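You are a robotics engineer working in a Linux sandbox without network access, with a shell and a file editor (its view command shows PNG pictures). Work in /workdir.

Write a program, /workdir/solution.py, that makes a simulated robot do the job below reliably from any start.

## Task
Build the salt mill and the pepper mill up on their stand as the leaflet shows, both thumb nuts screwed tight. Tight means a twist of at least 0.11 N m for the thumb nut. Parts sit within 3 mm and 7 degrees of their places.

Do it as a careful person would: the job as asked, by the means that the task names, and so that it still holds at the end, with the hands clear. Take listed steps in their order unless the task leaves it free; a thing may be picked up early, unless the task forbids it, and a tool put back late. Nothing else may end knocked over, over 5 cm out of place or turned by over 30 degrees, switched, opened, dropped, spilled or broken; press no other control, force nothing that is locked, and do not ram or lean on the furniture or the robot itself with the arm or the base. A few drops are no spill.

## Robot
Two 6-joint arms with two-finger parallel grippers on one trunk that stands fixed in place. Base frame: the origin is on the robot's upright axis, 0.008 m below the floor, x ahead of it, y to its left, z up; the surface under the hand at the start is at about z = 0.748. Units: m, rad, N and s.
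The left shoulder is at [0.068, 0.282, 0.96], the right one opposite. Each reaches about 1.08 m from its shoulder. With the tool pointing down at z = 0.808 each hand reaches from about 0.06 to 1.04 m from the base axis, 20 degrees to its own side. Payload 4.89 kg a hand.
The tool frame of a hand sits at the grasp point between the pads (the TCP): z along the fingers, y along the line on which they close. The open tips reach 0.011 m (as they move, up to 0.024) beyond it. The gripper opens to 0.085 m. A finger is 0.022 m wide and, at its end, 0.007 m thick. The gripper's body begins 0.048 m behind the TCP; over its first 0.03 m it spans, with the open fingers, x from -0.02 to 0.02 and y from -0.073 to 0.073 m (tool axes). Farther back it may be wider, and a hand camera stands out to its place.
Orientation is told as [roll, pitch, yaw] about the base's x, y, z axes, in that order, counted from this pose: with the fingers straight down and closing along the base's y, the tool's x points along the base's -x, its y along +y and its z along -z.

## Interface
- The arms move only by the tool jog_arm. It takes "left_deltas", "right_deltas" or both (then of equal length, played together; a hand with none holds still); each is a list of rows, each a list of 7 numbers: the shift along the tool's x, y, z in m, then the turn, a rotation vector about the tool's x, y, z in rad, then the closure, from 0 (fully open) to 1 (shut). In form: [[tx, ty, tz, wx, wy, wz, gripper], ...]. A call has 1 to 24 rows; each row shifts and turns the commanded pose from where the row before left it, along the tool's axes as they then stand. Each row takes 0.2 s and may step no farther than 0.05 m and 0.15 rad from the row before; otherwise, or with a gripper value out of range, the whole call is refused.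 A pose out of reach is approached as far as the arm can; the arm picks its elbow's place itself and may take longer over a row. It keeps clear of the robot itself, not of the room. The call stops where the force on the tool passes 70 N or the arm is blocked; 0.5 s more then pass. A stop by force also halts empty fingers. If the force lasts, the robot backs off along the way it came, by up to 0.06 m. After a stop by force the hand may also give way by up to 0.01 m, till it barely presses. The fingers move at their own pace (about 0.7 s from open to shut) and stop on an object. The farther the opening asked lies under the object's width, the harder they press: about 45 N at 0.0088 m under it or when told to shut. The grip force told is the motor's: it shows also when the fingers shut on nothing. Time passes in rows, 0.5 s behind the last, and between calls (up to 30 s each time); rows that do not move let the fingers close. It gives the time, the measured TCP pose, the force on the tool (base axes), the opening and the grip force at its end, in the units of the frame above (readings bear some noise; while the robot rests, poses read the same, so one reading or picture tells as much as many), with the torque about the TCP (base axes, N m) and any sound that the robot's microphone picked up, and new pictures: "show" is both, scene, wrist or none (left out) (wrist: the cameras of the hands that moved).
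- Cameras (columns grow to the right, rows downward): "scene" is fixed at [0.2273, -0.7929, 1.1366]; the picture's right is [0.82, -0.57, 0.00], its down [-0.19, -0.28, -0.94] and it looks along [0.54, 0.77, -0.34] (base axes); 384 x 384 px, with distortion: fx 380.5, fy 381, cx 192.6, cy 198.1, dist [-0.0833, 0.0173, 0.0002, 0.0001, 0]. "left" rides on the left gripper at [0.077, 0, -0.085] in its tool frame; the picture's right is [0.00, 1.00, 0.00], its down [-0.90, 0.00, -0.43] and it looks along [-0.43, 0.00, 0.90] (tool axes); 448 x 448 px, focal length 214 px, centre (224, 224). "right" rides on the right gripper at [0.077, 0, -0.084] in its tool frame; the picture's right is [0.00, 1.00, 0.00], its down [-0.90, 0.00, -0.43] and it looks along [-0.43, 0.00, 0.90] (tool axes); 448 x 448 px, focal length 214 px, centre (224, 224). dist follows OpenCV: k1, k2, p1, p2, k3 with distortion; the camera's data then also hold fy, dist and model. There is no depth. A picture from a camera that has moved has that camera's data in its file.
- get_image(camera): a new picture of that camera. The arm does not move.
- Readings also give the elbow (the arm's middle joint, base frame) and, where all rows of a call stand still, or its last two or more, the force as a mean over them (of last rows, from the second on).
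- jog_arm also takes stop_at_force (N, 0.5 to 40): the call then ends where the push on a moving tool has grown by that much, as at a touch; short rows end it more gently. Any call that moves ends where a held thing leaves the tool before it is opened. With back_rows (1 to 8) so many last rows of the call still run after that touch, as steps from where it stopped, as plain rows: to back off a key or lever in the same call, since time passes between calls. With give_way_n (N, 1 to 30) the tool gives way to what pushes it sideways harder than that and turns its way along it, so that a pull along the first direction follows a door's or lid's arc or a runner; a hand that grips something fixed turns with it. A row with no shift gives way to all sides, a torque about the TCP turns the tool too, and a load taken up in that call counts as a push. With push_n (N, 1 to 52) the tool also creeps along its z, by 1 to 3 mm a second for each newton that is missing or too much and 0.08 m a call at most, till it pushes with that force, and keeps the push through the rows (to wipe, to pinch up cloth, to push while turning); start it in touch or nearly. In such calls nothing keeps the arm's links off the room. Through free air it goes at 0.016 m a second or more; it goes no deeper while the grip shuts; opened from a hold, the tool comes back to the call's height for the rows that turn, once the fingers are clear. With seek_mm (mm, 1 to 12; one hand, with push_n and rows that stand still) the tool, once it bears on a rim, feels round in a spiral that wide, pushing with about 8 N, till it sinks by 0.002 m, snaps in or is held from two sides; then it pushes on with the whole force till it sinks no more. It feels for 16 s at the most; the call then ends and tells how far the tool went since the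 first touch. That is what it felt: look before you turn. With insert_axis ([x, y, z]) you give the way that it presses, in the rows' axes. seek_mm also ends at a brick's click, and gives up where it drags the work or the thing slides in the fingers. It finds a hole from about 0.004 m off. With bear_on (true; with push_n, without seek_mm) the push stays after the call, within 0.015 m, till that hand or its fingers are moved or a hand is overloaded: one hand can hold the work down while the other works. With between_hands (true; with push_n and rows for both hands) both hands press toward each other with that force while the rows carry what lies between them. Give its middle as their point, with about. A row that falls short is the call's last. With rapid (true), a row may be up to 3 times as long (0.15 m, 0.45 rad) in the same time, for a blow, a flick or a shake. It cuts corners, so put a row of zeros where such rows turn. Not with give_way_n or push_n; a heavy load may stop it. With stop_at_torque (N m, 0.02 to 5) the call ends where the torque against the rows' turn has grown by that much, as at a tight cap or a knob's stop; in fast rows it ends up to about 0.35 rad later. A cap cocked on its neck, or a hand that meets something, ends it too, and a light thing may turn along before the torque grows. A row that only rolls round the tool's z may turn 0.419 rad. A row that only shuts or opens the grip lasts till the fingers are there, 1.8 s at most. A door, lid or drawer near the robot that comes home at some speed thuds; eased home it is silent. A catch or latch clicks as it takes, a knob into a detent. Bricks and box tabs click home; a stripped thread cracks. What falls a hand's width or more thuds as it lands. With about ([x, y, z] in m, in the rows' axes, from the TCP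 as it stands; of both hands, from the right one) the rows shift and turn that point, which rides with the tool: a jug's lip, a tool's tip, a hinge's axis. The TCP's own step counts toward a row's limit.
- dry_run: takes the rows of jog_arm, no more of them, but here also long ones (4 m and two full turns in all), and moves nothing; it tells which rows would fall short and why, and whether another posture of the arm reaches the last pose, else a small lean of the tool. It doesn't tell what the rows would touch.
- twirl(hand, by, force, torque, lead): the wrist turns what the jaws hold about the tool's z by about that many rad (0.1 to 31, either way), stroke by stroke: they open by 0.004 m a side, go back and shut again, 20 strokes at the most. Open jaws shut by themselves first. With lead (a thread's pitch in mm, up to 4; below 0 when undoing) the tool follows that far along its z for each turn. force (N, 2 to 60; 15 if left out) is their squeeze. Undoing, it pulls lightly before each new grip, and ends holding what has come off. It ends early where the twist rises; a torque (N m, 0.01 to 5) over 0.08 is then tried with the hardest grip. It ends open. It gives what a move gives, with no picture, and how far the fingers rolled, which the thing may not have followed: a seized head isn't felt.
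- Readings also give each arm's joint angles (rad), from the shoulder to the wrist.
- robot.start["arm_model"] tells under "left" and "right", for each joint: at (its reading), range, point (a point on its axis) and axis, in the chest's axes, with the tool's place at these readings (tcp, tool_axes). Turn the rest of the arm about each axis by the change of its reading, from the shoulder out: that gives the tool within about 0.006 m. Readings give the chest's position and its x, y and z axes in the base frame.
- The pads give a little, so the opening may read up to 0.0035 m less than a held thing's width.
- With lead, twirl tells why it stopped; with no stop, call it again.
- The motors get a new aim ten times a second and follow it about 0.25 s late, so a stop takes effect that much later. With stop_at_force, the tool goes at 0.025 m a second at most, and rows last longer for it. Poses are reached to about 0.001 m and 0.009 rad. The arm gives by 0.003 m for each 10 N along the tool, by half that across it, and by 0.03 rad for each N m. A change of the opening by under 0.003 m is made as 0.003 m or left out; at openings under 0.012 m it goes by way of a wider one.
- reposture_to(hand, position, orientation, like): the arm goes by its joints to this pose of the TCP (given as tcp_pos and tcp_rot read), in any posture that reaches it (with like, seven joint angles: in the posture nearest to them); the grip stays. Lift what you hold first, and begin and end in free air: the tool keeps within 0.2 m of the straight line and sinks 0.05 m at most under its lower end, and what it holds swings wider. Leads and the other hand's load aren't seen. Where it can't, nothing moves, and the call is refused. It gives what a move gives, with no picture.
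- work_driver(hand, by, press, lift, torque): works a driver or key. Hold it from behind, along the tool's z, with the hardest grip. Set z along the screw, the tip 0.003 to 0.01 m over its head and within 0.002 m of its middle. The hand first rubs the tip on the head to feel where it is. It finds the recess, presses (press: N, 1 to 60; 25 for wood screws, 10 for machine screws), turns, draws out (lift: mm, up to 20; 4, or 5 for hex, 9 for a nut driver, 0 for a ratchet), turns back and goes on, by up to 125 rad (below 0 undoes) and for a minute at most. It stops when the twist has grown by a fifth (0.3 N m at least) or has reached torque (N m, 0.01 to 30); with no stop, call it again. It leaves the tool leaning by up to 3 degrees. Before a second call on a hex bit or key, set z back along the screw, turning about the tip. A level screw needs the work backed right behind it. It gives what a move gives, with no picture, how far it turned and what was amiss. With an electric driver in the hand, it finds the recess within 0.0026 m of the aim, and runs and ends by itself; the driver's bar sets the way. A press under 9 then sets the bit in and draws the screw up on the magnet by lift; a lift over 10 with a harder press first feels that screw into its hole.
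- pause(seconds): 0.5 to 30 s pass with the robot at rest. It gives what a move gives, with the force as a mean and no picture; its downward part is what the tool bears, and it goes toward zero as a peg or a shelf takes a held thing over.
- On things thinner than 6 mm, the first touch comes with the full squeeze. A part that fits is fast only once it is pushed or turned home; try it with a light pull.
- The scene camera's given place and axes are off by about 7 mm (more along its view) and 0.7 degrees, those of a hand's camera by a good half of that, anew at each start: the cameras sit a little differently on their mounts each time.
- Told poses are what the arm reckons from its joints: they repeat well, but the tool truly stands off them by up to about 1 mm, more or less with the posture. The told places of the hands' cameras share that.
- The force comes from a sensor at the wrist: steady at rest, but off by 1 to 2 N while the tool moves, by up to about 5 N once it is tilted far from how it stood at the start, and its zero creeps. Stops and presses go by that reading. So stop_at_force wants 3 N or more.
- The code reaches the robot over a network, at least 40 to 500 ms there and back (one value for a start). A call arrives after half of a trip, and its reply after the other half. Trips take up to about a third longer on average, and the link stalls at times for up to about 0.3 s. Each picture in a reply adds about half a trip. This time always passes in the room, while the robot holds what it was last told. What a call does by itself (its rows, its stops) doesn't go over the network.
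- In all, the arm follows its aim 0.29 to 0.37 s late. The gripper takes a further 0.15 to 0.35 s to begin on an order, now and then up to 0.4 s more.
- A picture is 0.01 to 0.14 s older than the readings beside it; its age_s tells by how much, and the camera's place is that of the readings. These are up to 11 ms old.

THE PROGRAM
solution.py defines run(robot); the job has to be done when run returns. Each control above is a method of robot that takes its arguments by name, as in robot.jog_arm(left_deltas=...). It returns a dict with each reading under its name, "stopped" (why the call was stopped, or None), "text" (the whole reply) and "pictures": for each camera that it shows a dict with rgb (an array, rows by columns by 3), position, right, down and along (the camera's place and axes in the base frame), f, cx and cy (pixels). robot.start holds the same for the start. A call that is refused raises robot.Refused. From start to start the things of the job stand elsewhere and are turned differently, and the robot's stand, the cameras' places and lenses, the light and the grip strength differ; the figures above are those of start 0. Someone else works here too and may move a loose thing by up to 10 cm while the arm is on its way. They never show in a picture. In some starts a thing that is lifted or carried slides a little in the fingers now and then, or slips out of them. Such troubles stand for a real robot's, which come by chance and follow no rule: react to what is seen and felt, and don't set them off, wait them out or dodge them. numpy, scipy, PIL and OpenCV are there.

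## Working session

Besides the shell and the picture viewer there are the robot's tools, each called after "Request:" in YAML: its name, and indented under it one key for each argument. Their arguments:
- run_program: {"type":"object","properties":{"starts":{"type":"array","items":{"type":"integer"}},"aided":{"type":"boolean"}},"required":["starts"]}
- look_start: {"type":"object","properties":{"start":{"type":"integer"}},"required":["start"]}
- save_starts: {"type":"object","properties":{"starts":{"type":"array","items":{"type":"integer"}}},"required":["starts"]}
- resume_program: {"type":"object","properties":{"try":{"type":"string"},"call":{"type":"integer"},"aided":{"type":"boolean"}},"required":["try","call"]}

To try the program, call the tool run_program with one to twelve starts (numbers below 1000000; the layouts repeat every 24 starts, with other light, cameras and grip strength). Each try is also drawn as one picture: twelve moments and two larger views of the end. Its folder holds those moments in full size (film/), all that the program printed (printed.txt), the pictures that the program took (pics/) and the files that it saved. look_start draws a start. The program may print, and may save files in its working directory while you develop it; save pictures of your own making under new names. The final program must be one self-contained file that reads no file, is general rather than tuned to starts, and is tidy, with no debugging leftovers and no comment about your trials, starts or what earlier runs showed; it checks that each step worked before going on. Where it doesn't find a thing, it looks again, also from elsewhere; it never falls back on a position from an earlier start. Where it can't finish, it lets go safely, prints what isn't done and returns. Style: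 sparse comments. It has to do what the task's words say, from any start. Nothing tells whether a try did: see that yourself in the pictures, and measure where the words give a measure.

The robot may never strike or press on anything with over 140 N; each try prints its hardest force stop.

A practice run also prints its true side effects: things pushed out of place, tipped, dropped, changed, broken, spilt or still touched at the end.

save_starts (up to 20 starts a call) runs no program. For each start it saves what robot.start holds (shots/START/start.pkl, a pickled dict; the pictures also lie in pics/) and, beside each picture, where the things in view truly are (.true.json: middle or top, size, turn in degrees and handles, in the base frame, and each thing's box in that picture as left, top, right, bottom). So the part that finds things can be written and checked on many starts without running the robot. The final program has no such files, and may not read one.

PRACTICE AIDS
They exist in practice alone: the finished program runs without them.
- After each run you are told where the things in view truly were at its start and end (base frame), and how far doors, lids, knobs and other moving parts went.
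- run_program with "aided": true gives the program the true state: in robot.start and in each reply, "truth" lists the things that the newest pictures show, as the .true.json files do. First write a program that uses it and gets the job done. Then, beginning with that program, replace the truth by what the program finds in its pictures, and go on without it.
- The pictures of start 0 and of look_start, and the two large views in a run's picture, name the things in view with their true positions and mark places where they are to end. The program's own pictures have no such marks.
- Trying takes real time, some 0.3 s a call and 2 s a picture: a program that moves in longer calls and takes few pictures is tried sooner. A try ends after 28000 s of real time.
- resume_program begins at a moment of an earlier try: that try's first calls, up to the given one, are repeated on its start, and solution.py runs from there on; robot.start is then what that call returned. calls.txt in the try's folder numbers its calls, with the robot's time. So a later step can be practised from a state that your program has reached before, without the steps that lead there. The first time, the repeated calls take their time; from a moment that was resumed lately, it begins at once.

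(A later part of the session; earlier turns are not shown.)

```bash
cd /workdir && cat src/f_arm.py src/g_plan.py
```

```text
# ---------------------------------------------------------------- arms

UPPER_ARM, FOREARM, STRETCH, ROLL_LIMIT = .425, .392, .8, 2.95
GRAIN = 1.2 * MM


def finger_points(shut, spread):
    """Corners of the room that the fingers take between these two openings."""
    tip, inner, outer = tip_reach(shut), shut / 2, spread / 2 + .007
    points = [(x, y, tip - z) for x in (-.011, 0, .011) for y in (inner, outer) for z in (0, .012, .026)]
    points += [(x, outer + .007, tip - z) for x in (-.008, .008) for z in (.006, .02, .036)]
    return np.array([(x, side * y, z) for x, y, z in points for side in (-1, 1)])


def hand_balls(width):
    """Balls (x, y, z, radius) that hold the gripper behind its fingers, and the camera."""
    h, tip = width / 2 / MM, tip_reach(width) / MM
    half = [(x, y, z, 12) for x in (-10, 10)
            for y, z in ((h + 12, tip - 46), (h + 24, tip - 50), (h / 2 + 41, tip / 2 - 62), (60, -74))]
    half += [(0, 12, -68, 22), (0, 30, -88, 26), (-42, 6, -102, 23)]
    middle = [(83, 0, -100, 23), (55, 0, -118, 18)] + [(0, 0, -z, 46) for z in (125, 160, 200, 242)]
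    return np.array(half + [(x, -y, z, r) for x, y, z, r in half] + middle) * MM


def carried(points, tcps, tools):
    return tcps[:, None] + points @ tools.swapaxes(1, 2)


class Arm:
    def __init__(self, robot, name):
        self.robot, self.name, self.side = robot, name, 1 if name == 'left' else -1
        self.shoulder = np.array([.06, .42 * self.side, .96])
        self.rest = np.array([.33, .38 * self.side, 1.05])
        self.mount, self.closure, self.held, self.grip = Mount(), 0., None, 0.
        self.read(robot.start)

    def read(self, reply):
        self.reply, self.stopped = reply, reply.get('stopped')
        self.tcp, self.width = np.array(reply[self.name + '_tcp_pos']), reply[self.name + '_width']
        self.tool = Rotation.from_euler('xyz', reply[self.name + '_tcp_rot']).as_matrix() @ TOOL_DOWN
        self.roll = -self.side * reply[self.name + '_joint angles'][-1]

    def load(self):
        return self.held.moved(self.tcp, self.tool)

    def call(self, control, **arguments):
        try:
            self.read(getattr(self.robot, control)(**arguments))
        except self.robot.Refused as refusal:
            raise Trouble(f'{control} was refused: {refusal}') from refusal

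    def picture(self):
        picture = self.robot.get_image(camera=self.name)['pictures'][self.name]
        return View(picture, self.mount, self.tcp, self.tool, self.width)

    def wrist(self, tcps, ways):
        """The last joint's place, the axis of the elbow and that of the middle wrist joint."""
        centre = tcps - .242 * ways
        x, y, _ = (centre - self.shoulder).T
        hinge = heading(np.arctan2(y, x) + self.side * np.arcsin(np.minimum(.134 / np.hypot(x, y), 1)) + np.pi / 2)
        return centre, hinge, unit(np.cross(ways, hinge))

    def rolls(self, tcps, tools):
        out = self.wrist(tcps, tools[..., 2])[2]
        return np.arctan2(dot(out, tools[..., 1]), -dot(out, tools[..., 0]))

    def links(self, tcps, tools, strain=0.):
        """Points along the wrist and forearm, and whether the poses are in reach."""
        centre, hinge, out = self.wrist(tcps, tools[..., 2])
        knuckle = centre - .1 * out
        end = knuckle + self.side * .134 * hinge
        span, way = norm(end - self.shoulder)[:, None], unit(end - self.shoulder)
        along = (span ** 2 + UPPER_ARM ** 2 - FOREARM ** 2) / (2 * span)
        elbow = self.shoulder + way * along + np.cross(way, hinge) * np.sqrt(np.maximum(UPPER_ARM ** 2 - along ** 2, 0))
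        points = [centre - .04 * tools[..., 2], knuckle - .02 * out, (knuckle + end) / 2]
        points += [end + (elbow - end) * k for k in (0, .15, .3, .5)]
        in_reach = (span[:, 0] < STRETCH + strain) & (centre[:, 0] > .27 - strain)
        return np.stack(points, 1), in_reach

    def reaches(self, tcps, tools):
        hand = carried(np.array([[0, 0, 0], LENS, [0, 0, -.242]]), tcps, tools)
        own_side = (-self.side * hand[..., 1] < .12 + 1.6 * np.maximum(hand[..., 0] - .45, 0)).all(1)
        return self.links(tcps, tools)[1] & own_side & (abs(self.rolls(tcps, tools)) < ROLL_LIMIT)

    def from_other(self, points):
        """How far the points are from the other arm when that is parked."""
        return norm(np.maximum(points * [1, self.side, -1] + [-.39, .3, 1.02], 0))

    def body_gap(self, distance, tcps, tools, width):
        balls, links = hand_balls(width), self.links(tcps, tools)[0]
        points = np.hstack([carried(balls[:, :3], tcps, tools), links])
        radii = np.r_[balls[:, 3], [.06] * links.shape[1]]
        return (np.minimum(distance(points), self.from_other(points)) - radii).min(1)

    def gap(self, room, tcps, tools):
        def distance(points):
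            return np.minimum(room.distance(points), points[..., 2] - room.uncharted())

        width = max(self.width, FULL_OPEN * (1 - self.closure))
        tips = finger_points(min(self.width, FULL_OPEN * (1 - self.closure)), width)
        if self.held:
            tips = np.vstack([tips, self.held.hull()])
        return np.minimum(distance(carried(tips, tcps, tools)).min(1), self.body_gap(distance, tcps, tools, width))

    def jog(self, rows, **options):
        rows = [[*map(float, row), float(self.closure)] for row in rows]
        for first in range(0, len(rows), 24):
            self.call('jog_arm', **{self.name + '_deltas': rows[first:first + 24]}, **options)
            if self.held and ('left the tool' in (self.stopped or '') or self.width < .65 * self.grip):
                raise Slipped(f'the {self.held.kind} slipped out of the fingers')
            if self.stopped and not options:
                raise Trouble(self.stopped)
            if self.stopped:
                return

    def open_to(self, width):
        self.closure = np.clip(1 - width / FULL_OPEN, 0, 1)
        self.jog(np.zeros((2, 6)))

    def sweep(self, start, tcp, tool):
        """Poses from start to the goal, on which the last joint stays within its range."""
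        first, last = self.roll + wrap(self.rolls(start, self.tool) - self.roll), self.rolls(tcp, tool)
        least = int(max(norm(tcp - start) / .045, abs(last - first) / .3)) + 1
        for count in range(least, least + 60):
            k = np.linspace(0, 1, count + 1)[:, None]
            tcps, ways = start + k * (tcp - start), unit(self.tool[:, 2] + k * (tool - self.tool)[:, 2])
            out, rolls = self.wrist(tcps, ways)[2], first + k * (last - first)
            x = -np.cos(rolls) * out - np.sin(rolls) * np.cross(ways, out)
            tools = np.stack([x, np.cross(ways, x), ways], -1)
            tools[0] = self.tool
            if norm(turn_vector(tools[:-1].swapaxes(1, 2) @ tools[1:])).max() < .145:
                return tcps, tools
        raise Trouble('the arm is not in the posture that its moves are planned for')

    def over(self, tcp, tool, height, inward):
        """Where a climb from the pose to this height ends, drawn in as far as the reach demands."""
        top = np.r_[tcp[:2], max(tcp[2], height)]
        tops = top + (inward + np.arange(0, .05, .005)[:, None]) * unit(level(self.shoulder * [1, .5, 1] - tcp))
        return tops[self.links(tops, tool[None], .01)[1].argmax()] if height > tcp[2] else top

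    def go(self, tcp, tool, height=0., inward=0.):
        """Moves to the pose by way of this height."""
        def climb(low, high):
            first = (high - low) * UP if norm(level(high - low)) < MM else UP * min(.07, high[2] - low[2])
            return [first, high - low - first]

        start, end = self.over(self.tcp, self.tool, height, inward), self.over(tcp, tool, height, inward)
        tcps, tools = self.sweep(start, end, tool)
        back = tools[:-1].swapaxes(1, 2)
        rows = [row for leg in climb(self.tcp, start) for row in straight(leg @ self.tool)]
        rows += [*np.c_[(back @ np.diff(tcps, axis=0)[..., None])[..., 0], turn_vector(back @ tools[1:])], np.zeros(6)]
        self.jog(rows + [row for leg in climb(tcp, end)[::-1] for row in straight(-leg @ tool)])

    def way(self, room, tcp, tool):
        """The lowest way to the pose that keeps clear of everything, or None."""
        heights, ways = np.arange(min(self.tcp[2], tcp[2]), max(room.table + .42, tcp[2] + .02), .015), []
        for way in [(height, inward) for inward in (0, .06, .14) for height in heights]:
            tcps, tools = self.sweep(self.over(self.tcp, self.tool, *way), self.over(tcp, tool, *way), tool)
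            halfway = (tcps[1:] + tcps[:-1]) / 2, (tools[1:] + tools[:-1]) / 2
            gap = min(self.gap(room, tcps, tools).min(), self.gap(room, *halfway).min())
            ways.append((gap - .01 * (not self.links(tcps, tools, .012)[1].all()), way))
            if ways[-1][0] > .016 + way[1] / 3:
                break
        gap, way = max(ways)
        return way if gap > 0 else None

    def travel(self, room, tcp, tool, detour=True):
        way = self.way(room, tcp, tool)
        if way:
            self.go(tcp, tool, *way)
        elif detour:
            self.travel(room, self.rest, aimed(0), False)
            self.travel(room, tcp, tool, False)
        else:
            raise Trouble('there is no clear way for the arm')

    def shift(self, by, pace=.045, **options):
        self.jog(straight(by @ self.tool, pace) or np.zeros((1, 6)), **options)

    def trim(self, tcp, tool, about=np.zeros(3)):
        """Takes out what is left of the error, as it counts at the point about (tool axes)."""
        for _ in range(3):
            twist = turn_vector(self.tool.T @ tool)
            twist *= abs(twist) > .011
            error = (tcp + tool @ about - self.tcp) @ self.tool - turn(twist) @ about
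            row = np.r_[np.round(error / GRAIN) * GRAIN, twist].clip(-.028, .028)
            if not row.any():
                return
            self.jog([row, np.zeros(6)])

    def lower(self, height, pace, force=4):
        """Goes down to this height; tells how far above it a touch came."""
        if self.tcp[2] > height:
            self.shift(UP * (height - self.tcp[2]), pace, stop_at_force=force)
        return self.tcp[2] - height

    def feel_down(self, stages):
        """Goes down by stages, each a height and a pace; tells whether it touched."""
        for height, pace in stages:
            if self.tcp[2] > height + MM / 2:
                self.lower(height, pace)
                if self.stopped:
                    return True
        return False


def straight(by, pace=.045):
    count = int(np.ceil(norm(by) / pace - 1e-3))
    return [np.r_[by / count, 0, 0, 0]] * count + [np.zeros(6)] if count else []


# ---------------------------------------------------------------- grasps

# Width, stretches of the side to hold, lowest point for the fingers when fitting (all mm), and leans for fitting.
Hold = namedtuple('Hold', 'width stretches floor leans')
HOLDS = dict(shaft=Hold(5.8, [(100, 131), (35, 55)], 95, (0, .2, .4)), ring=Hold(35.6, [(5, 18.5)], 5.8, (.62,)),
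             spring=Hold(11, [(2, 20)], 2, (.45, .55, .62)), bush=Hold(16.2, [(.5, 10.5)], -6, (.4, .5, .62)),
             body=Hold(45.8, [(74, 84), (2, 12)], 60, (0, .2, .4)), guide=Hold(35.3, [(6, 14)], 6.3, (0, .2, .4)),
             head=Hold(47.3, [(5, 21)], 2, (0, .2, .4)), nut=Hold(21.7, [(3, 13.5)], 2.5, (0,)))
REVERSIBLE = ('spring', 'bush')
# Half width (x) and face (z) of the palm and of the wrist behind it.
PALM_STEPS = ((.019, -.044), (.061, -.078))
HEADROOM = .034
TILT_LIMIT = 1.02
LEANS = np.array([0, .2, .35, .5, .6, .7, .8, .95, 1.2, 1.4, 1.7, 2, 2.2, 2.4, 2.55, 2.8, 3.1])
SETTLES_FROM = dict(shaft=0, ring=.3, spring=0, bush=.5, body=0, guide=.3, head=.2, nut=.25)


class Grasp:
    """A hand's pose on a part; lean is the angle between the fingers and the part's downward axis."""

    def __init__(self, arm, part, tcp, tool, lean, spread, merit):
        self.arm, self.tcp, self.tool, self.lean, self.spread, self.merit = arm, tcp, tool, lean, spread, merit
        self.width = HOLDS[part.kind].width * MM * part.scale
        self.held = part.moved(-tcp @ tool, tool.T)


def hold_places(part, stretch, lean, floor):
    """Places of the finger tips (along the part, across it) and how well the pads hold there."""
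    low, high = np.array(stretch) * MM * part.scale
    up, aside = np.mgrid[low - .014:high:.0012, -.009:.0091:.003 if part.upright else .001].reshape(2, -1)
    side = np.linspace(low, high, 21) - up[:, None]
    x = aside[:, None] * np.cos(lean) - side * np.sin(lean)
    z = aside[:, None] * np.sin(lean) + side * np.cos(lean)
    depth = np.minimum(.011 - abs(x), np.minimum(z + .0005, .036 - z))
    contact = np.clip(depth / .003, 0, 1).mean(1) * (high - low)
    keep = (contact > .002) & (depth.max(1) > .0025) & (up - .011 * abs(np.sin(lean)) >= floor)
    return up[keep], aside[keep], np.log(contact[keep] / .01) + 50 * depth.max(1)[keep] - 25 * abs(aside[keep])


def grasps(room, arms, part, leans, floor=-1., centred=False, under=()):
    """The best clear grasps on the part for each arm and lean, best first."""
    width, found, ignore = HOLDS[part.kind].width * MM * part.scale, [], [part, *under]
    frames = part.axes.T @ turn(UP * YAWS[:, None])
    for lean in leans:
        tools = frames @ aimed(0, lean)
        usable = np.flatnonzero((tools[:, 2, 2] < -np.cos(TILT_LIMIT)) & (abs(tools[:, 2, 1]) < .2))
        up, aside, hold = np.hstack([hold_places(part, stretch, lean, floor) for stretch in HOLDS[part.kind].stretches])
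        i, k = (a.ravel() for a in np.meshgrid(usable, np.flatnonzero((abs(aside) < 1e-6) | (not centred))))
        if not len(i):
            continue
        tools = tools[i]
        tcps = (part.foot + up[k, None] * part.axis + aside[k, None] * frames[i, :, 0]
                - tip_reach(width) * tools[..., 2])
        for spread in (width + .016, width + .008):
            tips = carried(finger_points(width, spread), tcps, tools)
            fingers = np.minimum(room.distance(tips, ignore), room.distance(tips, ignore, False) - .002).min(1)
            merit = (hold[k] + np.log(np.clip(fingers, 1e-4, .003) / .003) / 2 + 30 * (spread - width)
                     + 2 * (-tools[:, 2, 2] - 1) - abs(tools[:, 2, 1]))
            for failed in room.failed_grasps:
                merit -= 1.5 * (norm(tcps - failed.tcp) < .03) * ((tools * failed.tool).sum((1, 2)) > 2.75)
            for arm in arms:
                clear = np.flatnonzero((fingers > .0004) & arm.reaches(tcps, tools) & arm.reaches(tcps + UP * .07, tools))
                if not len(clear):
                    continue
                gap = arm.body_gap(room.distance, tcps[clear], tools[clear], spread)
                total = (merit[clear] + 20 * np.minimum(gap, .015)
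                         - .05 * abs(arm.rolls(tcps[clear], tools[clear]) - arm.roll)
                         - .6 * norm(level(arm.tcp - part.middle)))
                total[gap < .002] = -np.inf
                order = np.argsort(-total)
                others = np.unique(np.round(aside[k[clear[order]]] / .004), return_index=True)[1]
                for j in order[np.union1d(np.arange(len(order))[:3], others)]:
                    if gap[j] >= .002:
                        found.append(Grasp(arm, part, tcps[clear[j]], tools[clear[j]], lean, spread, total[j]))
    return sorted(found, key=lambda grasp: -grasp.merit)


def setting(room, arm, held, width, middle, tools, rise, ignore=()):
    """The best of these ways to turn the hand for setting what it holds down at middle, or None."""
    tcps = middle - tools @ held.middle
    gap = np.minimum(arm.body_gap(lambda points: room.distance(points, ignore), tcps, tools, width + .012),
                     room.distance(carried(finger_points(width, width + .012), tcps, tools), ignore, False).min(1))
    usable = (gap > .002) & arm.reaches(tcps, tools) & arm.reaches(tcps + UP * rise, tools)
    merit = np.where(usable, 40 * np.minimum(gap, .025) - .1 * abs(arm.rolls(tcps, tools) - arm.roll), -np.inf)
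    return (tcps[merit.argmax()], tools[merit.argmax()]) if usable.any() else None


def mill_setting(room, arm, held, width, mill, yaws=YAWS):
    home = room.home(held.kind, mill)
    tools = turn(UP * yaws[:, None]) @ swing(TOOL_DOWN @ held.axis, UP) @ TOOL_DOWN
    return setting(room, arm, held, width, home.middle, tools, entry_height(room, home, mill) + HEADROOM, room.mills[mill])


def clears_palm(room, held, mill):
    """Whether the shaft's tip stays clear of the hand when the held part is home."""
    tip = held.foot + held.axis * entry_height(room, room.home(held.kind, mill), mill)
    return held.kind == 'shaft' or not any(abs(tip[0]) < half and tip[2] < face for half, face in PALM_STEPS)


def entry_height(room, home, mill):
    """How far above its home a part meets the peg or the shaft."""
    top = PEG_TOP - SEAT if home.kind == 'shaft' else SHAPES['shaft'].height
    return room.stand.seat(mill)[2] + top * room.scale - home.foot[2]


def free_spots(room, arms, ignore=()):
    """Roomy places on the table that both hands reach, best first."""
    spots = room.tiles(room.stand.top, .45, .02)
    spots = spots[(spots[:, 2] == room.table) & ((spots - room.wall) @ room.front < WORK_DEPTH - .1)]
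    slabs = np.min([slab.distance(spots) for slab in room.boards + [room.stand]], 0)
    space = np.minimum(room.distance(spots + UP * .01, ignore, False), slabs + .01)
    far = np.max([norm(level(spots - arm.shoulder)) for arm in arms], 0)
    merit = np.minimum(space, .1) - np.maximum(far - .8, 0) - .3 * np.maximum(.53 - spots[:, 0], 0) - .05 * far
    chosen = []
    for i in np.argsort(-merit):
        if space[i] > .045 and len(chosen) < 20 and (norm(spots[chosen] - spots[i]) > .05).all():
            chosen.append(i)
    return spots[chosen]


def can_raise(room, arm, middle, axes, height):
    """Whether the hand has room to stand up a part that lies along each of these axes."""
    yaws = turn(UP * np.arctan2(axes[:, 1], axes[:, 0])[:, None])
    tcps, able = middle + level(axes) * (height / 2 + .03) + UP * .02, False
    for tools in (yaws @ aimed(np.pi, .6), yaws @ aimed(0, -.95)):
        able |= arm.reaches(tcps, tools) & (arm.body_gap(lambda p: room.distance(p, (), False), tcps, tools, .06) > .01)
    return able & (axes @ room.front > .2)


def table_setting(room, arm, held, width, spots, choosy=True):
    """How to set the held part on the table, upright if that can be, else lying or upside down: pose and merit."""
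    lean = np.arctan2(-held.axis[0], -held.axis[2])
    slack = SETTLES_FROM[held.kind]
    steepest, highest = (TILT_LIMIT, .0005 + .008 * slack) if choosy else (TILT_LIMIT + .1, .01)
    tilts = [(share * min(slack, abs(lean)), -share * slack) for share in ((0, .5, 1) if slack else (0,))]
    tilts += [(np.pi / 2, -5)] * int(abs(lean) > 1.1) + [(np.pi, -12)] * int(abs(lean) > 2.3)
    for tilt, merit in tilts:
        slant = lean - np.sign(lean) * tilt
        tools = turn(UP * YAWS[:, None]) @ aimed(0, slant)
        rest = held.shape.rest_height(tools[0] @ held.axis) * held.scale
        fall = max(0, .0015 - rest - ((finger_points(width, width) - held.middle) @ tools[0, 2]).min())
        if abs(slant) > steepest or fall > highest:
            continue
        for spot in spots:
            good = tools
            if choosy and tilt == np.pi / 2:
                good = tools[can_raise(room, arm, spot + UP * rest, tools @ held.axis, held.height)]
            pose = setting(room, arm, held, width, spot + UP * (rest + fall), good, .05) if len(good) else None
            if pose:
                return pose, merit - 150 * fall - .8 * slant ** 2
    return None, -np.inf
```

```bash
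cd /workdir && sed -n 1,270p src/h_job.py
```

```text
# ---------------------------------------------------------------- the job

TORQUE, LEAD, THREAD = .18, 1., 6.2 * MM
PRECEDENCE = dict(shaft=.5, ring=.3, spring=0, bush=.1, body=.45, guide=.25, head=.3, nut=.2)
LOOKALIKE = dict(nut='spring', spring='nut')
PECKS = [(0, 0), (1, 0), (-1, 0), (0, 1), (0, -1), (2, 0), (-2, 0), (1, 1), (-1, -1), (1, -1), (-1, 1), (0, 2), (0, -2)]


def precedence(part):
    return part.rating + PRECEDENCE[part.kind] - .3 * (part.kind == 'shaft' and not part.upright)


class Job:
    def __init__(self, robot):
        self.robot, self.arms = robot, [Arm(robot, name) for name in HANDS]
        self.room, self.active, self.done = None, self.arms[0], []
        self.stand_checked, self.fallen, self.lenience = False, None, 0

    # looking

    def use(self, arm):
        for other in self.arms:
            if other is not arm and norm(other.tcp - other.rest) > .02:
                other.travel(self.room, other.rest, aimed(0))
        self.active = arm
        return arm

    def look(self, point, distance, leans, earlier=()):
        """A picture of the point from a side that the earlier pictures don't have, or None."""
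        tools = np.vstack([turn(UP * YAWS[:, None]) @ aimed(0, lean) for lean in leans])
        sight, options = unit([-.25, 0, 1]), []
        line = point - (tools @ sight)[:, None] * np.linspace(.03, distance, 8)[:, None]
        target = [part for part in self.room.things() if norm(level(part.middle - point)) < .01]
        appeal = -2. * (self.room.distance(line, target, False).min(1) < .01)
        appeal -= np.repeat(abs(np.array(leans) - leans[0]), len(YAWS))
        for view in earlier:
            appeal -= 3 * np.maximum(.9 - norm(tools @ sight - unit(point - view.place)), 0) ** 2 / .9
        for arm in self.arms:
            arm.closure = 0
            for extra in (0, .025, .05, .09, .14, .2):
                tcps = point - tools @ (LENS + sight * (distance + extra))
                merit = appeal - 12 * extra - .12 * abs(arm.rolls(tcps, tools) - arm.roll) - 1.2 * (arm is not self.active)
                merit[~arm.reaches(tcps, tools) | (arm.gap(self.room, tcps, tools) < .02)] = -np.inf
                options.append((merit.max(), arm, tcps[merit.argmax()], tools[merit.argmax()]))
        for merit, arm, tcp, tool in sorted(options, key=lambda option: -option[0]):
            way = merit > -np.inf and arm.way(self.room, tcp, tool)
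            if way:
                self.use(arm).go(tcp, tool, *way)
                return arm.picture()
        return None

    def look_round(self, point, distance, count):
        views = []
        for _ in range(count):
            views += filter(None, [self.look(point, distance, (.5, .3, .7, 0), views)])
        return views

    def scan(self, tiles, views):
        """Adds pictures until each of the tiles shows in three of them."""
        def counts():
            return sum(v.shows(v.project(tiles)) & (norm(tiles - v.place) < .5) for v in views) + 0 * tiles[:, 0]

        tries = np.zeros(len(tiles))
        for _ in range(24):
            wanting = np.flatnonzero((counts() < 3) & (tries < 3))
            if not len(wanting):
                break
            first = tiles[wanting[norm(tiles[wanting] - self.active.tcp).argmin()]]
            group = wanting[norm(tiles[wanting] - first) < .2]
            point = tiles[group].mean(0)
            tries[group] += 1
            views += filter(None, [self.look(point, .3, (0, -.25, .25, .5), best_views(views, point, 3))])
        return views

    def first_look(self, offset):
        views = []
        for arm in self.arms:
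            arm.go(np.r_[arm.tcp[:2], max(arm.tcp[2], 1.04)], arm.tool)
        for arm in self.arms:
            arm.go(arm.rest, aimed(0))
        for arm in self.arms:
            arm.mount = Mount()
            for x, y, lean in ((.55, .3, 0), (.68, .38, .05), (.7, .3, .35), (.7, .12, .4), (.69, .2, .1),
                               (.69, .03, .1), (.56, .08, .05)):
                arm.go(np.array([x - offset, (y - offset) * arm.side, 1.04]), aimed(0, lean))
                views.append(arm.picture())
            arm.go(arm.rest, aimed(0))
            align_to_fingers([view for view in views if view.mount is arm.mount])
        return views

    def survey(self, offset):
        views = self.first_look(offset)
        stand = find_stand(views)
        self.room = Room(views, stand)
        tiles = self.room.tiles(stand.top, .53, .04)
        self.scan(tiles[abs((tiles - stand.top) @ self.room.front) < .3], views)
        calibrate(views, stand, (4, 3, 2, 2))
        balance_colours(views, stand)
        room = self.room = Room(views, stand)
        room.boards = spot_boards(views, room.table, stand)
        tiles = room.tiles(stand.top, WORK_WIDTH, .04)
        for kinds in (('shaft', 'ring', 'bush', 'body', 'guide', 'head'), ('nut', 'spring'), ORDER):
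            found = [part for kind in kinds if room.count(kind) < 2
                     for part in room.candidates(kind, views, tiles, 5) if part.rating > POSSIBLE]
            for part in sorted(found, key=precedence, reverse=True):
                self.enrol(part)
        for part in sorted(room.loose, key=lambda part: -part.height):
            if part.rating < (SURE if part.height > .05 else LIKELY):
                part.rating = 0
                self.inspect(part)
        for part in room.loose:
            for board in room.boards:
                if part.kind == 'shaft' and part.upright and board.distance(part.foot) < .01:
                    part.square = heading(board.yaw)
                    room.pins += [Slab(part.foot + UP * .01 + part.square * aside * room.scale, 0, (.005, .005))
                                  for aside in (-.066, 0, .066)]

    def refind_stand(self):
        room, stand = self.room, self.room.stand
        views = self.scan(room.tiles(stand.top, .2, .04), [])
        guesses = [stand, *spot_stand(views, stand.top[2], [stand.scale])]
        for guess in guesses:
            guess.settle(views, (6, 4, 3, 2))
        room.stand, self.stand_checked = max(guesses, key=lambda guess: guess.agreement(views)), True
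        room.mills = {mill: [room.home(part.kind, mill) for part in room.mills[mill]] for mill in MILLS}

    def enrol(self, part):
        fits = self.room.count(part.kind) < 2 and not self.room.taken(part) and not self.room.sunk(part)
        if fits:
            self.room.loose.append(part)
        return fits

    def identify(self, kind, views, spot):
        found = examine(kind, views, spot, self.room)
        if kind in LOOKALIKE and found.rating < 1:
            return max(found, examine(LOOKALIKE[kind], views, spot, self.room), key=lambda part: part.rating)
        return found

    def inspect(self, part):
        """Looks closely at a loose part; returns it as it is now, or None if it isn't there."""
        room, views, seen = self.room, [], part
        if part not in room.loose:
            return None
        for count in range(1, 5):
            view = self.look(seen.middle, .15 + part.height / 2, (.4, .2, .6, 0, -.3), views)
            if view is None:
                break
            views.append(view)
            if count > 1:
                found = self.identify(seen.kind, views, seen.spot)
                steady = found.axis @ seen.axis > .999 and norm(found.middle - seen.middle) < .0012
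                enough = count >= 2 + part.misses + (part.kind == 'nut' or not found.upright)
                seen = found if found.rating > LIKELY - self.lenience else part
                if found.rating < POSSIBLE and count > 2 or found.rating > SURE and steady and enough:
                    break
        room.loose.remove(part)
        if seen.kind != part.kind and room.count(seen.kind) == 2:
            for rival in [rival for rival in room.loose if rival.kind == seen.kind]:
                self.inspect(rival)
        if seen is part or not self.enrol(seen) or seen.kind != part.kind:
            return None
        if norm(seen.middle - part.middle) < .005:
            seen.square, seen.misses = part.square, part.misses
        return seen

    def seek(self, kind, spot):
        """Looks for a missing part in ever wider circles, then among parts taken for something else."""
        room, views, known = self.room, [], self.room.count(kind)
        for radius in (.16, .35, 1.2):
            tiles = room.tiles(spot, radius, .04)
            for part in room.candidates(kind, self.scan(tiles, views), tiles, 4):
                if part.rating > (.4 if radius < 1 else POSSIBLE) and self.enrol(part):
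                    self.inspect(part)
                if room.count(kind) > known:
                    return True
        room.mistaken = []
        for part in [part for part in room.loose if part.rating < SURE or part.kind == LOOKALIKE.get(kind)]:
            self.inspect(part)
        return room.count(kind) > known

    def find(self, kind, mill):
        """The part for this mill, freshly measured."""
        room, spot = self.room, self.room.stand.top
        stale = list(room.loose)
        for _ in range(8):
            if room.count(kind) < 2:
                stale = list(room.loose)
                if not self.seek(kind, spot):
                    raise Missing(f'a {kind} was not found')
                continue
            parts = [part for part in room.loose if part.kind == kind]
            if len(TINTS[kind]) > 1:
                part = max(parts, key=lambda part: part.tint[0] - part.tint[2])
            else:
                part = min(parts, key=lambda part: norm(part.middle - self.active.tcp) + part.misses)
            if part not in stale:
                return part
            self.inspect(part)
            spot = part.middle
        raise Trouble(f'the {kind} could not be told from the other one')

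    def on_mill(self, kind, mill):
        """A part of this kind that sits upright at any height on the mill, or None."""
        home = self.room.home(kind, mill)
        views = self.look_round(home.middle, .18 + home.height / 2, 3)
        heights = np.arange(0, min(entry_height(self.room, home, mill), .03) + MM, MM)
        part = max((home.moved(UP * height).rate(views) for height in heights), key=lambda part: part.rating)
        return part if part.settle(views, (3, 2)).rate(views).rating > (.55 if kind == 'ring' else .4) else None

    # handling

    def pick(self, part, grasp):
        room, arm = self.room, self.use(grasp.arm)
        top = max(thing.hull()[:, 2].max() for thing in room.things() if norm(level(thing.middle - part.middle)) < .01)
        hover = grasp.tcp + UP * (top + .02 - (grasp.tcp[2] + finger_points(0, 0) @ grasp.tool[2]).min())
        arm.closure = 1 - grasp.spread / FULL_OPEN
        part.misses += 1
        arm.travel(room, hover, grasp.tool)
        arm.trim(hover, grasp.tool)
        distinct = part.upright or part.kind not in LOOKALIKE
        if distinct and part.misses == 1 and part.moved(0).rate([arm.picture()]).rating < .5 * part.rating:
            raise Trouble(f'the {part.kind} is not where it was seen')
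        room.failed_grasps.append(grasp)
        if arm.lower(grasp.tcp[2], .02, 5) > .002:
            arm.shift(hover - arm.tcp)
            raise Obstructed(f'the fingers met something on their way to the {part.kind}')
        arm.trim(grasp.tcp, grasp.tool)
        arm.open_to(0)
        width = arm.width
        if abs(width - grasp.width) > .003:
            arm.open_to(grasp.spread)
            arm.shift(hover - arm.tcp)
            raise Trouble(f'the fingers closed to {width / MM:.0f} mm, which is not the width of the {part.kind}')
        room.failed_grasps.clear()
        held = part.moved(-arm.tcp @ arm.tool, arm.tool.T)
        arm.held = held.at(held.middle * [1, 0, 1], held.axis * [1, 0, 1])
        arm.held.misses, arm.grip, room.in_hand = 0, width, [part]
        room.loose.remove(part)
        arm.shift(UP * max(.025, top - part.hull()[:, 2].max() + part.height * (top > room.table + .13)), .012)

    def let_go(self, arm, rise):
        arm.held, self.room.in_hand = None, []
        arm.open_to(arm.width + .012)
        arm.shift(UP * rise, .03)

    def put_down(self, arm):
        room = self.room
        setting_of = partial(table_setting, room, arm, arm.held, arm.width, free_spots(room, self.arms))
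        pose = setting_of()[0] or setting_of(choosy=False)[0]
        if pose is None:
            raise Trouble(f'there is no place to set the {arm.held.kind} down')
        tcp, tool = pose
        arm.travel(room, tcp + UP * (room.uncharted() - room.table + HEADROOM), tool)
        arm.trim(np.r_[tcp[:2], arm.tcp[2]], tool)
        arm.feel_down([(tcp[2] + .012, .005), (tcp[2] - .004, GRAIN)])
        room.loose.append(arm.load())
        self.let_go(arm, .05)

    def restand(self, part):
        """Stands a part upright where both hands can get at it; tells whether a hand could take it."""
        room, options = self.room, []
        spots = free_spots(room, self.arms, [part])
        ends = (1, -1) if part.kind in REVERSIBLE else (1,)
        room.loose.remove(part)
        for twin in (part.at(part.middle, part.axis * end) for end in ends):
            room.loose.append(twin)
            found = grasps(room, self.arms, twin, np.r_[LEANS, -LEANS[1:]])
            room.loose.remove(twin)
            for grasp in found:
                if not options or grasp.merit > max(option[0] for option in options):
```

```bash
cd /workdir && sed -n 271,520p src/h_job.py
```

```text
                    merit = table_setting(room, grasp.arm, grasp.held, grasp.width, spots)[1]
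                    options.append((grasp.merit + merit, twin, grasp))
        room.loose.append(part)
        merit, twin, grasp = max(options + [(-np.inf, None, None)], key=lambda option: option[0])
        if merit == -np.inf:
            return False
        part.axis = twin.axis
        self.pick(part, grasp)
        self.put_down(grasp.arm)
        return True

    def make_room(self, part):
        """Moves aside the nearest loose part that may be in the hand's way."""
        part.misses += 1
        gaps = {other: other.distance(part.hull()).min() - other.height / 2 for other in self.room.loose if other is not part}
        nearest = min(gaps, key=gaps.get, default=None)
        nearest = nearest and gaps[nearest] < .02 and self.inspect(nearest)
        if not (nearest and self.restand(nearest)):
            raise Trouble(f'no hand can get at the {part.kind}')

    def yaws(self, held):
        """The turns of the hand at which the held part fits."""
        if held.square is None:
            return YAWS
        x, y, _ = swing(TOOL_DOWN @ held.axis, UP) @ TOOL_DOWN @ held.square
        return self.room.stand.yaw - np.arctan2(y, x) + np.arange(4) * np.pi / 2

    def direct_grasp(self, part, mill, under=()):
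        _, _, floor, leans = HOLDS[part.kind]
        straight_on = part.kind == 'nut' or part.kind == 'shaft' and part.square is None
        found = grasps(self.room, self.arms, part, (0,) if straight_on else leans, floor * MM * part.scale, straight_on, under)
        return next((grasp for grasp in found if clears_palm(self.room, grasp.held, mill) and
                     mill_setting(self.room, grasp.arm, grasp.held, grasp.width, mill, self.yaws(grasp.held))), None)

    def check_hold(self, arm):
        """Looks whether the stand is in its place and how far the part has slid down in the fingers."""
        view, load = arm.picture(), arm.load()
        slides = np.arange(-2, 24, .5) * MM
        ratings = np.array([load.moved(-UP * slide).rate([view]).rating for slide in slides])
        slide = slides[ratings.argmax()] * (ratings.max() > ratings[slides < 2.2 * MM].max() + .2)
        arm.held = arm.held.moved(-slide * arm.tool[2])
        view.hidden = view.hand | view.cover([part.hull() for part in self.room.things() + [load]], 2)
        checked, self.stand_checked = self.stand_checked, False
        if not checked and self.room.stand.agreement([view]) < .8 * STAND_MATCH:
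            raise Misplaced('the stand is not where it was')
        return slide

    def feel_square(self, arm, home, pose):
        """Finds the turn at which a shaft's socket goes over the peg, by trying turn after turn."""
        tcp, tool = pose
        sense, fitting = np.sign(arm.rolls(tcp, tool @ turn(UP * .1)) - arm.roll) * np.sign(arm.roll + 1e-9), []
        for step in range(24):
            turned = turn(UP * sense * step * .09) @ tool
            arm.go(home.middle - turned @ arm.held.middle + UP * .0105, turned)
            arm.trim(home.middle - turned @ arm.held.middle + UP * .0105, turned, arm.held.foot)
            if not arm.feel_down([(tcp[2] + .0025, GRAIN)]):
                fitting.append(step)
            elif fitting and fitting[0] > 0:
                break
            else:
                fitting = []
            arm.shift(UP * (tcp[2] + .0105 - arm.tcp[2]))
        arm.shift(UP * (tcp[2] + .03 - arm.tcp[2]))
        if not fitting:
            raise Misplaced('the shaft found no peg')
        arm.held.square = heading(self.room.stand.yaw) @ turn(UP * sense * np.mean(fitting) * .09) @ tool

    def insert(self, arm, mill):
        room, kind = self.room, arm.held.kind
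        home = room.home(kind, mill)
        entry = entry_height(room, home, mill)
        pose = mill_setting(room, arm, arm.held, arm.width, mill, self.yaws(arm.held))
        if pose is None:
            raise Trouble(f'the {mill} mill is out of reach')
        tcp, tool = pose
        arm.travel(room, tcp + UP * (entry + HEADROOM), tool)
        slide = self.check_hold(arm)
        if slide and kind == 'nut':
            raise Trouble('the nut has slid in the fingers')
        tcp = tcp + UP * slide
        if kind == 'shaft' and arm.held.square is None:
            self.feel_square(arm, home, (tcp, tool))
            return self.insert(arm, mill)
        hover = arm.tcp[2]
        if arm.feel_down([(tcp[2] + entry + .007, .005)]):
            arm.shift(UP * (hover - arm.tcp[2]), .01)
            raise Trouble(f'the {kind} hangs too low in the fingers')
        goal = tcp[2] + THREAD * room.scale * (kind == 'nut')
        for peck in PECKS:
            aside = GRAIN * (peck[0] * np.cross(tool[:, 1], UP) + peck[1] * tool[:, 1])
            arm.trim(np.r_[(tcp + aside)[:2], arm.tcp[2]], tool, arm.held.foot)
            if not arm.feel_down([(tcp[2] + entry - .005, .002), (goal + .008, .02), (goal - .008, .002)]):
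                break
            if arm.tcp[2] - goal < .003:
                return None
            arm.shift(UP * .003)
        arm.shift(UP * (hover - arm.tcp[2]), .01)
        raise Misplaced(f'the {kind} did not go on')

    def tighten(self, arm):
        """Screws the nut down; one that jams before it has run down is undone and lifted off."""
        rolled, tight = 0, False
        for _ in range(7):
            arm.call('twirl', hand=arm.name, by=20, force=15, torque=TORQUE, lead=LEAD)
            rolled += abs(arm.reply['fingers rolled'])
            tight = 'torque' in (arm.stopped or '')
            if tight:
                break
        if tight and rolled / (2 * np.pi) * LEAD * MM > THREAD / 2:
            return
        for _ in range(int(tight) * 2):
            arm.call('twirl', hand=arm.name, by=-rolled / 2 - 2, force=40, lead=-LEAD)
        arm.open_to(0)
        arm.shift(UP * .03, .002, stop_at_force=8)
        raise Trouble('the nut jammed' if tight else 'the nut did not come tight')

    def mount(self, part, grasp, mill):
        room, arm = self.room, grasp.arm
        self.pick(part, grasp)
        self.insert(arm, mill)
        if part.kind == 'nut':
            self.tighten(arm)
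        home = room.home(part.kind, mill)
        top = max(thing.hull()[:, 2].max() for thing in room.mills[mill] + [home])
        room.mills[mill].append(home)
        self.let_go(arm, top + .018 - (arm.tcp[2] + finger_points(0, 0) @ arm.tool[2]).min())
        if part.kind != 'spring' and home.moved(0).rate([arm.picture()]).rating < .2 and not self.on_mill(part.kind, mill):
            room.mills[mill].remove(home)
            if self.seek(part.kind, home.middle):
                raise Trouble(f'the {part.kind} did not stay on the mill')
            room.mills[mill].append(home)

    def fit(self, kind, mill):
        """One go at a part; tells whether it is now in its place."""
        room = self.room
        if self.fallen is not None:
            return self.retrieve(kind, mill)
        part = self.find(kind, mill)
        if part.misses > 3:
            room.loose.remove(part)
            room.mistaken.append(part)
            raise Trouble(f'what looked like a {kind} cannot be picked up')
        grasp = self.direct_grasp(part, mill) if part.upright else None
        if grasp:
            self.mount(part, grasp, mill)
        elif not self.restand(part):
            self.make_room(part)
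        return grasp is not None

    def retrieve(self, kind, mill):
        """Looks for a part that fell; tells whether it is now in its place."""
        room, spot, self.fallen = self.room, self.fallen, None
        home = room.home(kind, mill)
        over_mill = norm(level(spot - home.middle)) < .02
        part = over_mill and kind != 'spring' and self.on_mill(kind, mill)
        if not part:
            if self.seek(kind, spot):
                return False
            # A spring is hard to see on its shaft; the bush will feel whether it is there.
            part = home if over_mill and kind == 'spring' else self.on_mill(kind, mill)
        if not part:
            raise Missing(f'the fallen {kind} was not found')
        if kind not in ('shaft', 'nut') and norm(part.middle - home.middle) < .003:
            room.mills[mill].append(home)
            return True
        room.loose.append(part)
        grasp = self.direct_grasp(part, mill, room.mills[mill])
        try:
            if grasp is None:
                raise Trouble(f'no hand can get at the {kind} on the mill')
            self.mount(part, grasp, mill)
        finally:
            if part in room.loose:
                room.loose.remove(part)
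                self.fallen = spot
        return True

    def recover(self, trouble):
        room, arm = self.room, self.active
        if arm.held and isinstance(trouble, Slipped):
            self.fallen = arm.load().middle
            self.let_go(arm, 0)
        if arm.held:
            self.put_down(arm)
        if isinstance(trouble, Misplaced):
            self.refind_stand()
        if isinstance(trouble, Obstructed):
            for part in [part for part in room.loose if norm(level(part.middle - arm.tcp)) < .18]:
                if not self.inspect(part) and room.count(part.kind) < 2:
                    self.seek(part.kind, part.middle)

    def persist(self, kind, mill):
        trouble, patience, self.lenience = None, 20, 0
        while patience > 0:
            try:
                self.recover(trouble)
                trouble = None
                if self.fit(kind, mill):
                    return
            except Trouble as error:
                trouble = error
                print(f'{mill} {kind}: {trouble}')
            patience -= 6 if isinstance(trouble, Missing) else 1
            self.lenience += .07 * isinstance(trouble, Missing)
        raise Trouble(f'the {kind} of the {mill} mill could not be fitted')

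    def build(self):
        if not any(attempt(self.survey, offset) for offset in (0, .03, .06)):
            raise Trouble('the work place could not be made out')
        for kind in ORDER:
            for mill in MILLS:
                self.persist(kind, mill)
                self.done.append((kind, mill))

    def withdraw(self):
        """Sets down whatever is still held and parks both hands."""
        arm = self.active
        if arm.held and not attempt(self.put_down, arm):
            attempt(arm.lower, self.room.table, .005)
            attempt(self.let_go, arm, .1)
        if self.room:
            attempt(self.use, None)


def attempt(step, *arguments):
    try:
        step(*arguments)
    except Trouble as trouble:
        print('Trouble:', trouble)
        return False
    return True


def run(robot):
    job = Job(robot)
    attempt(job.build)
    job.withdraw()
    missing = [f'{mill} {kind}' for kind in ORDER for mill in MILLS if (kind, mill) not in job.done]
    print('Not done: ' + ', '.join(missing) if missing else 'Both mills are built and their nuts are tight.')
```

```bash
cd /workdir && tail -5 runs/023_start102/calls.txt; grep -E "twirl|FIT" runs/023_start102/log.txt | tail -16 | cut -c1-260; echo; tail -3 runs/023_start102/log.txt | cut -c1-300; cat dev/rec.py
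```

```text
486 1246.9 s twirl
487 1248.4 s jog_arm
488 1249.6 s jog_arm
489 1249.7 s get_image
490 1252.9 s jog_arm
528 FIT body pepper call 269
573 FIT guide salt call 292
606 FIT guide salt call 308
634 FIT guide pepper call 326
675 FIT head salt call 348
733 FIT head salt call 373
764 FIT head pepper call 392
812 FIT nut salt call 417
910   twirl 17.104 None [0.6542, 0.0381, 0.9372]
974   twirl 15.708 None [0.6531, 0.0362, 0.9355]
1011   twirl 4.992 the twist at the wrist rose to the torque asked for [0.6532, 0.0366, 0.936]
1013 FIT nut pepper call 443
1059 FIT nut pepper call 467
1147   twirl 16.406 None [0.6604, -0.0735, 0.9365]
1210   twirl 15.708 None [0.6622, -0.0738, 0.9358]
1247   twirl 5.445 the twist at the wrist rose to the torque asked for [0.6601, -0.0733, 0.9354]

1250   after nut[659.8 -74.  914.8] tilt0 r0.99 b0.40 
1253 PRINT Both mills are built and their nuts are tight.
1253 cpu 124
import sys,time,os,glob,pickle; sys.path.insert(0,'dev')
exec(''.join(open(f).read() for f in sorted(glob.glob('src/*.py'))))
np.set_printoptions(suppress=True,precision=2,linewidth=170)
_c=open('dev/common.py').read(); exec(_c[_c.index('def kind_of'):_c.index('def setup')]+_c[_c.index('def crop'):_c.index('class TRoom')])
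def rec(run,s): return pickle.load(open(f'runs/{run:03d}_start{s}/rec.pkl','rb'))
def starts(run): return sorted(int(f.split('start')[1][:-8]) for f in glob.glob(f'runs/{run:03d}_start*/rec.pkl'))
_M={}
def mkv(d):
    k=id(d['mount'])
    if k not in _M: _M[k]=(Mount(),d['mount']); _M[k][0].__dict__.update(d['mount'])
    v=View(dict(d,rgb=cv2.imdecode(d['png'],1)),_M[k][0],d['tcp'],d['tool'],d['width']); v.truth=d['truth']; v.t=d['t']; return v
def mkp(t):
    p=Part(*t[:4]); p.rating,p.tint,p.square=t[4:7]; return p
def mkroom(d):
    r=Room.__new__(Room); r.stand=Stand(*d['stand']); r.scale=r.stand.scale; r.table=d['table']; r.leaflet=Leaflet(*d['leaflet']); r.wall,r.front=d['wall'],d['front']; r.leftward=np.cross(r.front,UP)
    r.boards=[Slab(*b) for b in d['boards']]; r.pins=[Slab(*b) for b in d['pins']]; r.loose=[mkp(p) for p in d['loose']]; r.mills={m:[mkp(p) for p in d['mills'][m]] for m in MILLS}; r.in_hand=[]; r.mistaken=[]; r.failed_grasps=[]; return r
def truths(views,kind):
    T={}
    for v in views:
        for t in v.truth or []:
            if kind_of(t['name'])==kind and 'stand' not in t['name']: T[tuple(np.round(np.array(t['centre'])/.004))]=t
    return list(T.values())
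def planim(V,z,step=.002):
    P=Plan(V,z,step); tot=0;n=1e-3
    for v,im,seen in P.layers(): tot=tot+im*seen[...,None]; n=n+seen[...,None]
    return P,np.uint8(tot/n)[:,:,::-1].copy()
def drawslab(P,im,b,c=(0,255,0)):
    q=b.to_base([(x*b.half[0],y*b.half[1],0) for x,y in((-1,-1),(1,-1),(1,1),(-1,1))]); cv2.polylines(im,[np.int32(np.round((q-P.origin)[:,:2]/P.step))],1,c)
def picviews(run,s,n=999,last=0):
    import json; M={h:Mount() for h in HANDS}; V=[]
    for f in sorted(glob.glob(f'runs/{run:03d}_start{s}/pics/*t.png'),key=lambda f:int(os.path.basename(f).split('_')[0]))[-last:]:
        d=json.load(open(f[:-3]+'json')); h='left' if 'left' in f else 'right'
        if "/000_" in f or len(V)>=n: continue
        ax=np.array([d[k] for k in('right','down','along')]).T; tool=turn(turn_vector(ax@np.array([[0,1,0],[-.902,0,-.431],[-.431,0,.902]])))
        V.append(View(dict(d,rgb=cv2.imread(f)[:,:,::-1].copy()),M[h],np.array(d['position'])-tool@LENS,tool,.0853)); V[-1].hand_name=h
    return V
```

```bash
cd /workdir && awk '/FIT.*head.*pepper/{f=1} f' runs/023_start100/log.txt | grep -E "FIT|examine|cand|pick|gripped|PRINT|on_mill" | head -70 | cut -c1-240
```

```text
800 FIT head pepper call 399
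814   examine 2 head[822.4 309.4 768.8] tilt22 r0.70 b-0.57 
818   examine 3 head[821.5 309.  770.1] tilt20 r0.73 b-0.43 
826   examine 4 head[821.5 309.  770.2] tilt21 r0.77 b-0.41 
826   pick left lean 0.0 tilt 0.37 merit 1.6 held [0.  0.  7.5]
844   gripped w 0.5
846 PRINT pepper head: the head slipped out of the fingers
849 FIT head pepper call 418
860   cand head 3 [((559, 229), 0.48), ((636, 156), 0.12), ((675, 264), 0.04), ((619, 110), 0.01)]
867   examine 2 head[562.4 231.6 770.2] tilt90 r0.45 b-0.36 
873   examine 3 head[562.6 231.3 770.2] tilt90 r0.34 b-0.29 
877   examine 4 head[562.  226.  770.2] tilt90 r0.27 b-0.64 
913   cand head 14 [((561, 224), 0.47), ((728, -89), 0.14), ((661, 132), 0.13), ((682, -42), 0.1)]
922   examine 2 head[563.9 231.1 770.2] tilt90 r0.44 b-0.39 
928   examine 3 head[562.4 230.9 770.2] tilt90 r0.34 b-0.32 
932   examine 4 head[567.1 230.7 770.2] tilt90 r0.27 b-0.43 
1007   cand head 34 [((563, 230), 0.44), ((844, -123), 0.24), ((733, -429), 0.13), ((578, -158), 0.11)]
1024   examine 2 head[558.3 224.  762.9] tilt0 r0.41 b-0.62 
1028   examine 3 head[562.6 225.  770.2] tilt90 r0.38 b-0.93 
1031   examine 4 head[565.5 227.  770.2] tilt90 r0.31 b-0.85 
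1041   on_mill None
1041 PRINT pepper head: the fallen head was not found
1041 FIT head pepper call 519
1052   cand head 3 [((736, -200), 0.48), ((688, -190), 0.45), ((585, -75), 0.24), ((716, -33), 0.23)]
1058   examine 2 head[ 742.8 -200.1  760. ] tilt66 r0.70 b-0.23 
1063   examine 3 head[ 742.3 -213.1  791.2] tilt70 r0.34 b-0.21 
1067   examine 4 head[ 721.1 -222.7  775.6] tilt71 r0.10 b0.38 
1079   examine 2 head[ 684.  -204.9  788.2] tilt60 r0.48 b0.08 
1084   examine 3 head[ 694.7 -220.3  782.4] tilt80 r0.18 b0.54 
1135   cand head 16 [((669, 97), 0.4), ((632, 114), 0.38), ((873, -15), 0.35), ((656, 140), 0.25)]
1143   examine 2 head[654.2  91.5 769.2] tilt54 r0.28 b0.12 
1147   examine 3 head[661.   89.7 762.9] tilt0 r0.09 b0.12 
1228   cand head 34 [((558, 228), 0.46), ((632, 114), 0.38), ((690, -191), 0.25), ((661, 138), 0.23)]
1240   examine 2 head[562.9 225.6 770.2] tilt90 r0.40 b-0.70 
1246   examine 3 head[559.7 223.7 762.9] tilt0 r0.36 b-0.59 
1254   examine 4 head[559.7 223.6 762.9] tilt0 r0.31 b-0.49 
1260   examine 2 head[620.8 118.8 780.2] tilt92 r0.35 b0.44 
1264   examine 3 head[644.9 103.1 753.5] tilt37 r-0.00 b0.43 
1264 PRINT pepper head: a head was not found
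1264 FIT head pepper call 627
1279   cand head 4 [((776, -247), 0.23), ((582, -60), 0.16), ((631, -260), 0.15), ((582, -208), 0.14)]
1331   cand head 15 [((562, 225), 0.44), ((581, -208), 0.15), ((737, -192), 0.13), ((708, -191), 0.13)]
1343   examine 2 head[560.9 223.4 762.9] tilt0 r0.45 b-0.49 
1347   examine 3 head[566.3 229.4 770.2] tilt90 r0.34 b-0.76 
1350   examine 4 head[565.5 231.4 770.2] tilt90 r0.42 b-0.90 
1350   pick left lean 0.8 tilt 0.77 merit 0.84 held [-3.8  0.  10.6]
1375   gripped w 0.5
1388 FIT head pepper call 682
1393   examine 2 head[532.5 207.  762.9] tilt180 r0.80 b-0.03 
1396   examine 3 head[532.4 206.8 762.9] tilt180 r0.82 b-0.26 
1396   pick left lean -2.4 tilt 0.74 merit 1.11 held [ 2.3 -0.  13.4]
1417   gripped w -0.5
1429 FIT head pepper call 698
1436   examine 2 head[525.9 206.1 770.2] tilt90 r0.84 b-0.44 
1442   examine 3 head[526.1 205.9 770.2] tilt90 r0.85 b-0.42 
1442   pick left lean 0.8 tilt 0.77 merit 1.01 held [-3.8  0.  10.6]
1459   gripped w 0.5
1471 FIT head pepper call 716
1476   examine 2 head[524.2 206.3 762.9] tilt0 r1.00 b-0.19 
1480   examine 3 head[523.8 206.3 762.9] tilt0 r1.03 b-0.16 
1480   pick left lean 0 tilt 0.0 merit 1.81 held [-0.   0.   7.5]
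1493   gripped w 0.1
1510 FIT nut salt call 739
1516   examine 2 nut[539.6  14.6 755. ] tilt0 r1.03 b0.63 
1520   examine 3 nut[539.5  14.4 755. ] tilt0 r1.03 b0.66 
1520   pick right lean 0 tilt 0.0 merit 0.95 held [ 0.   0.  18.8]
1536   gripped w -0.0
1710 FIT nut pepper call 764
1718   examine 2 nut[ 743.  -457.9  755. ] tilt0 r0.97 b0.63 
1718   examine 2 spring[ 743.1 -458.8  751.6] tilt90 r0.61 b0.55 
```

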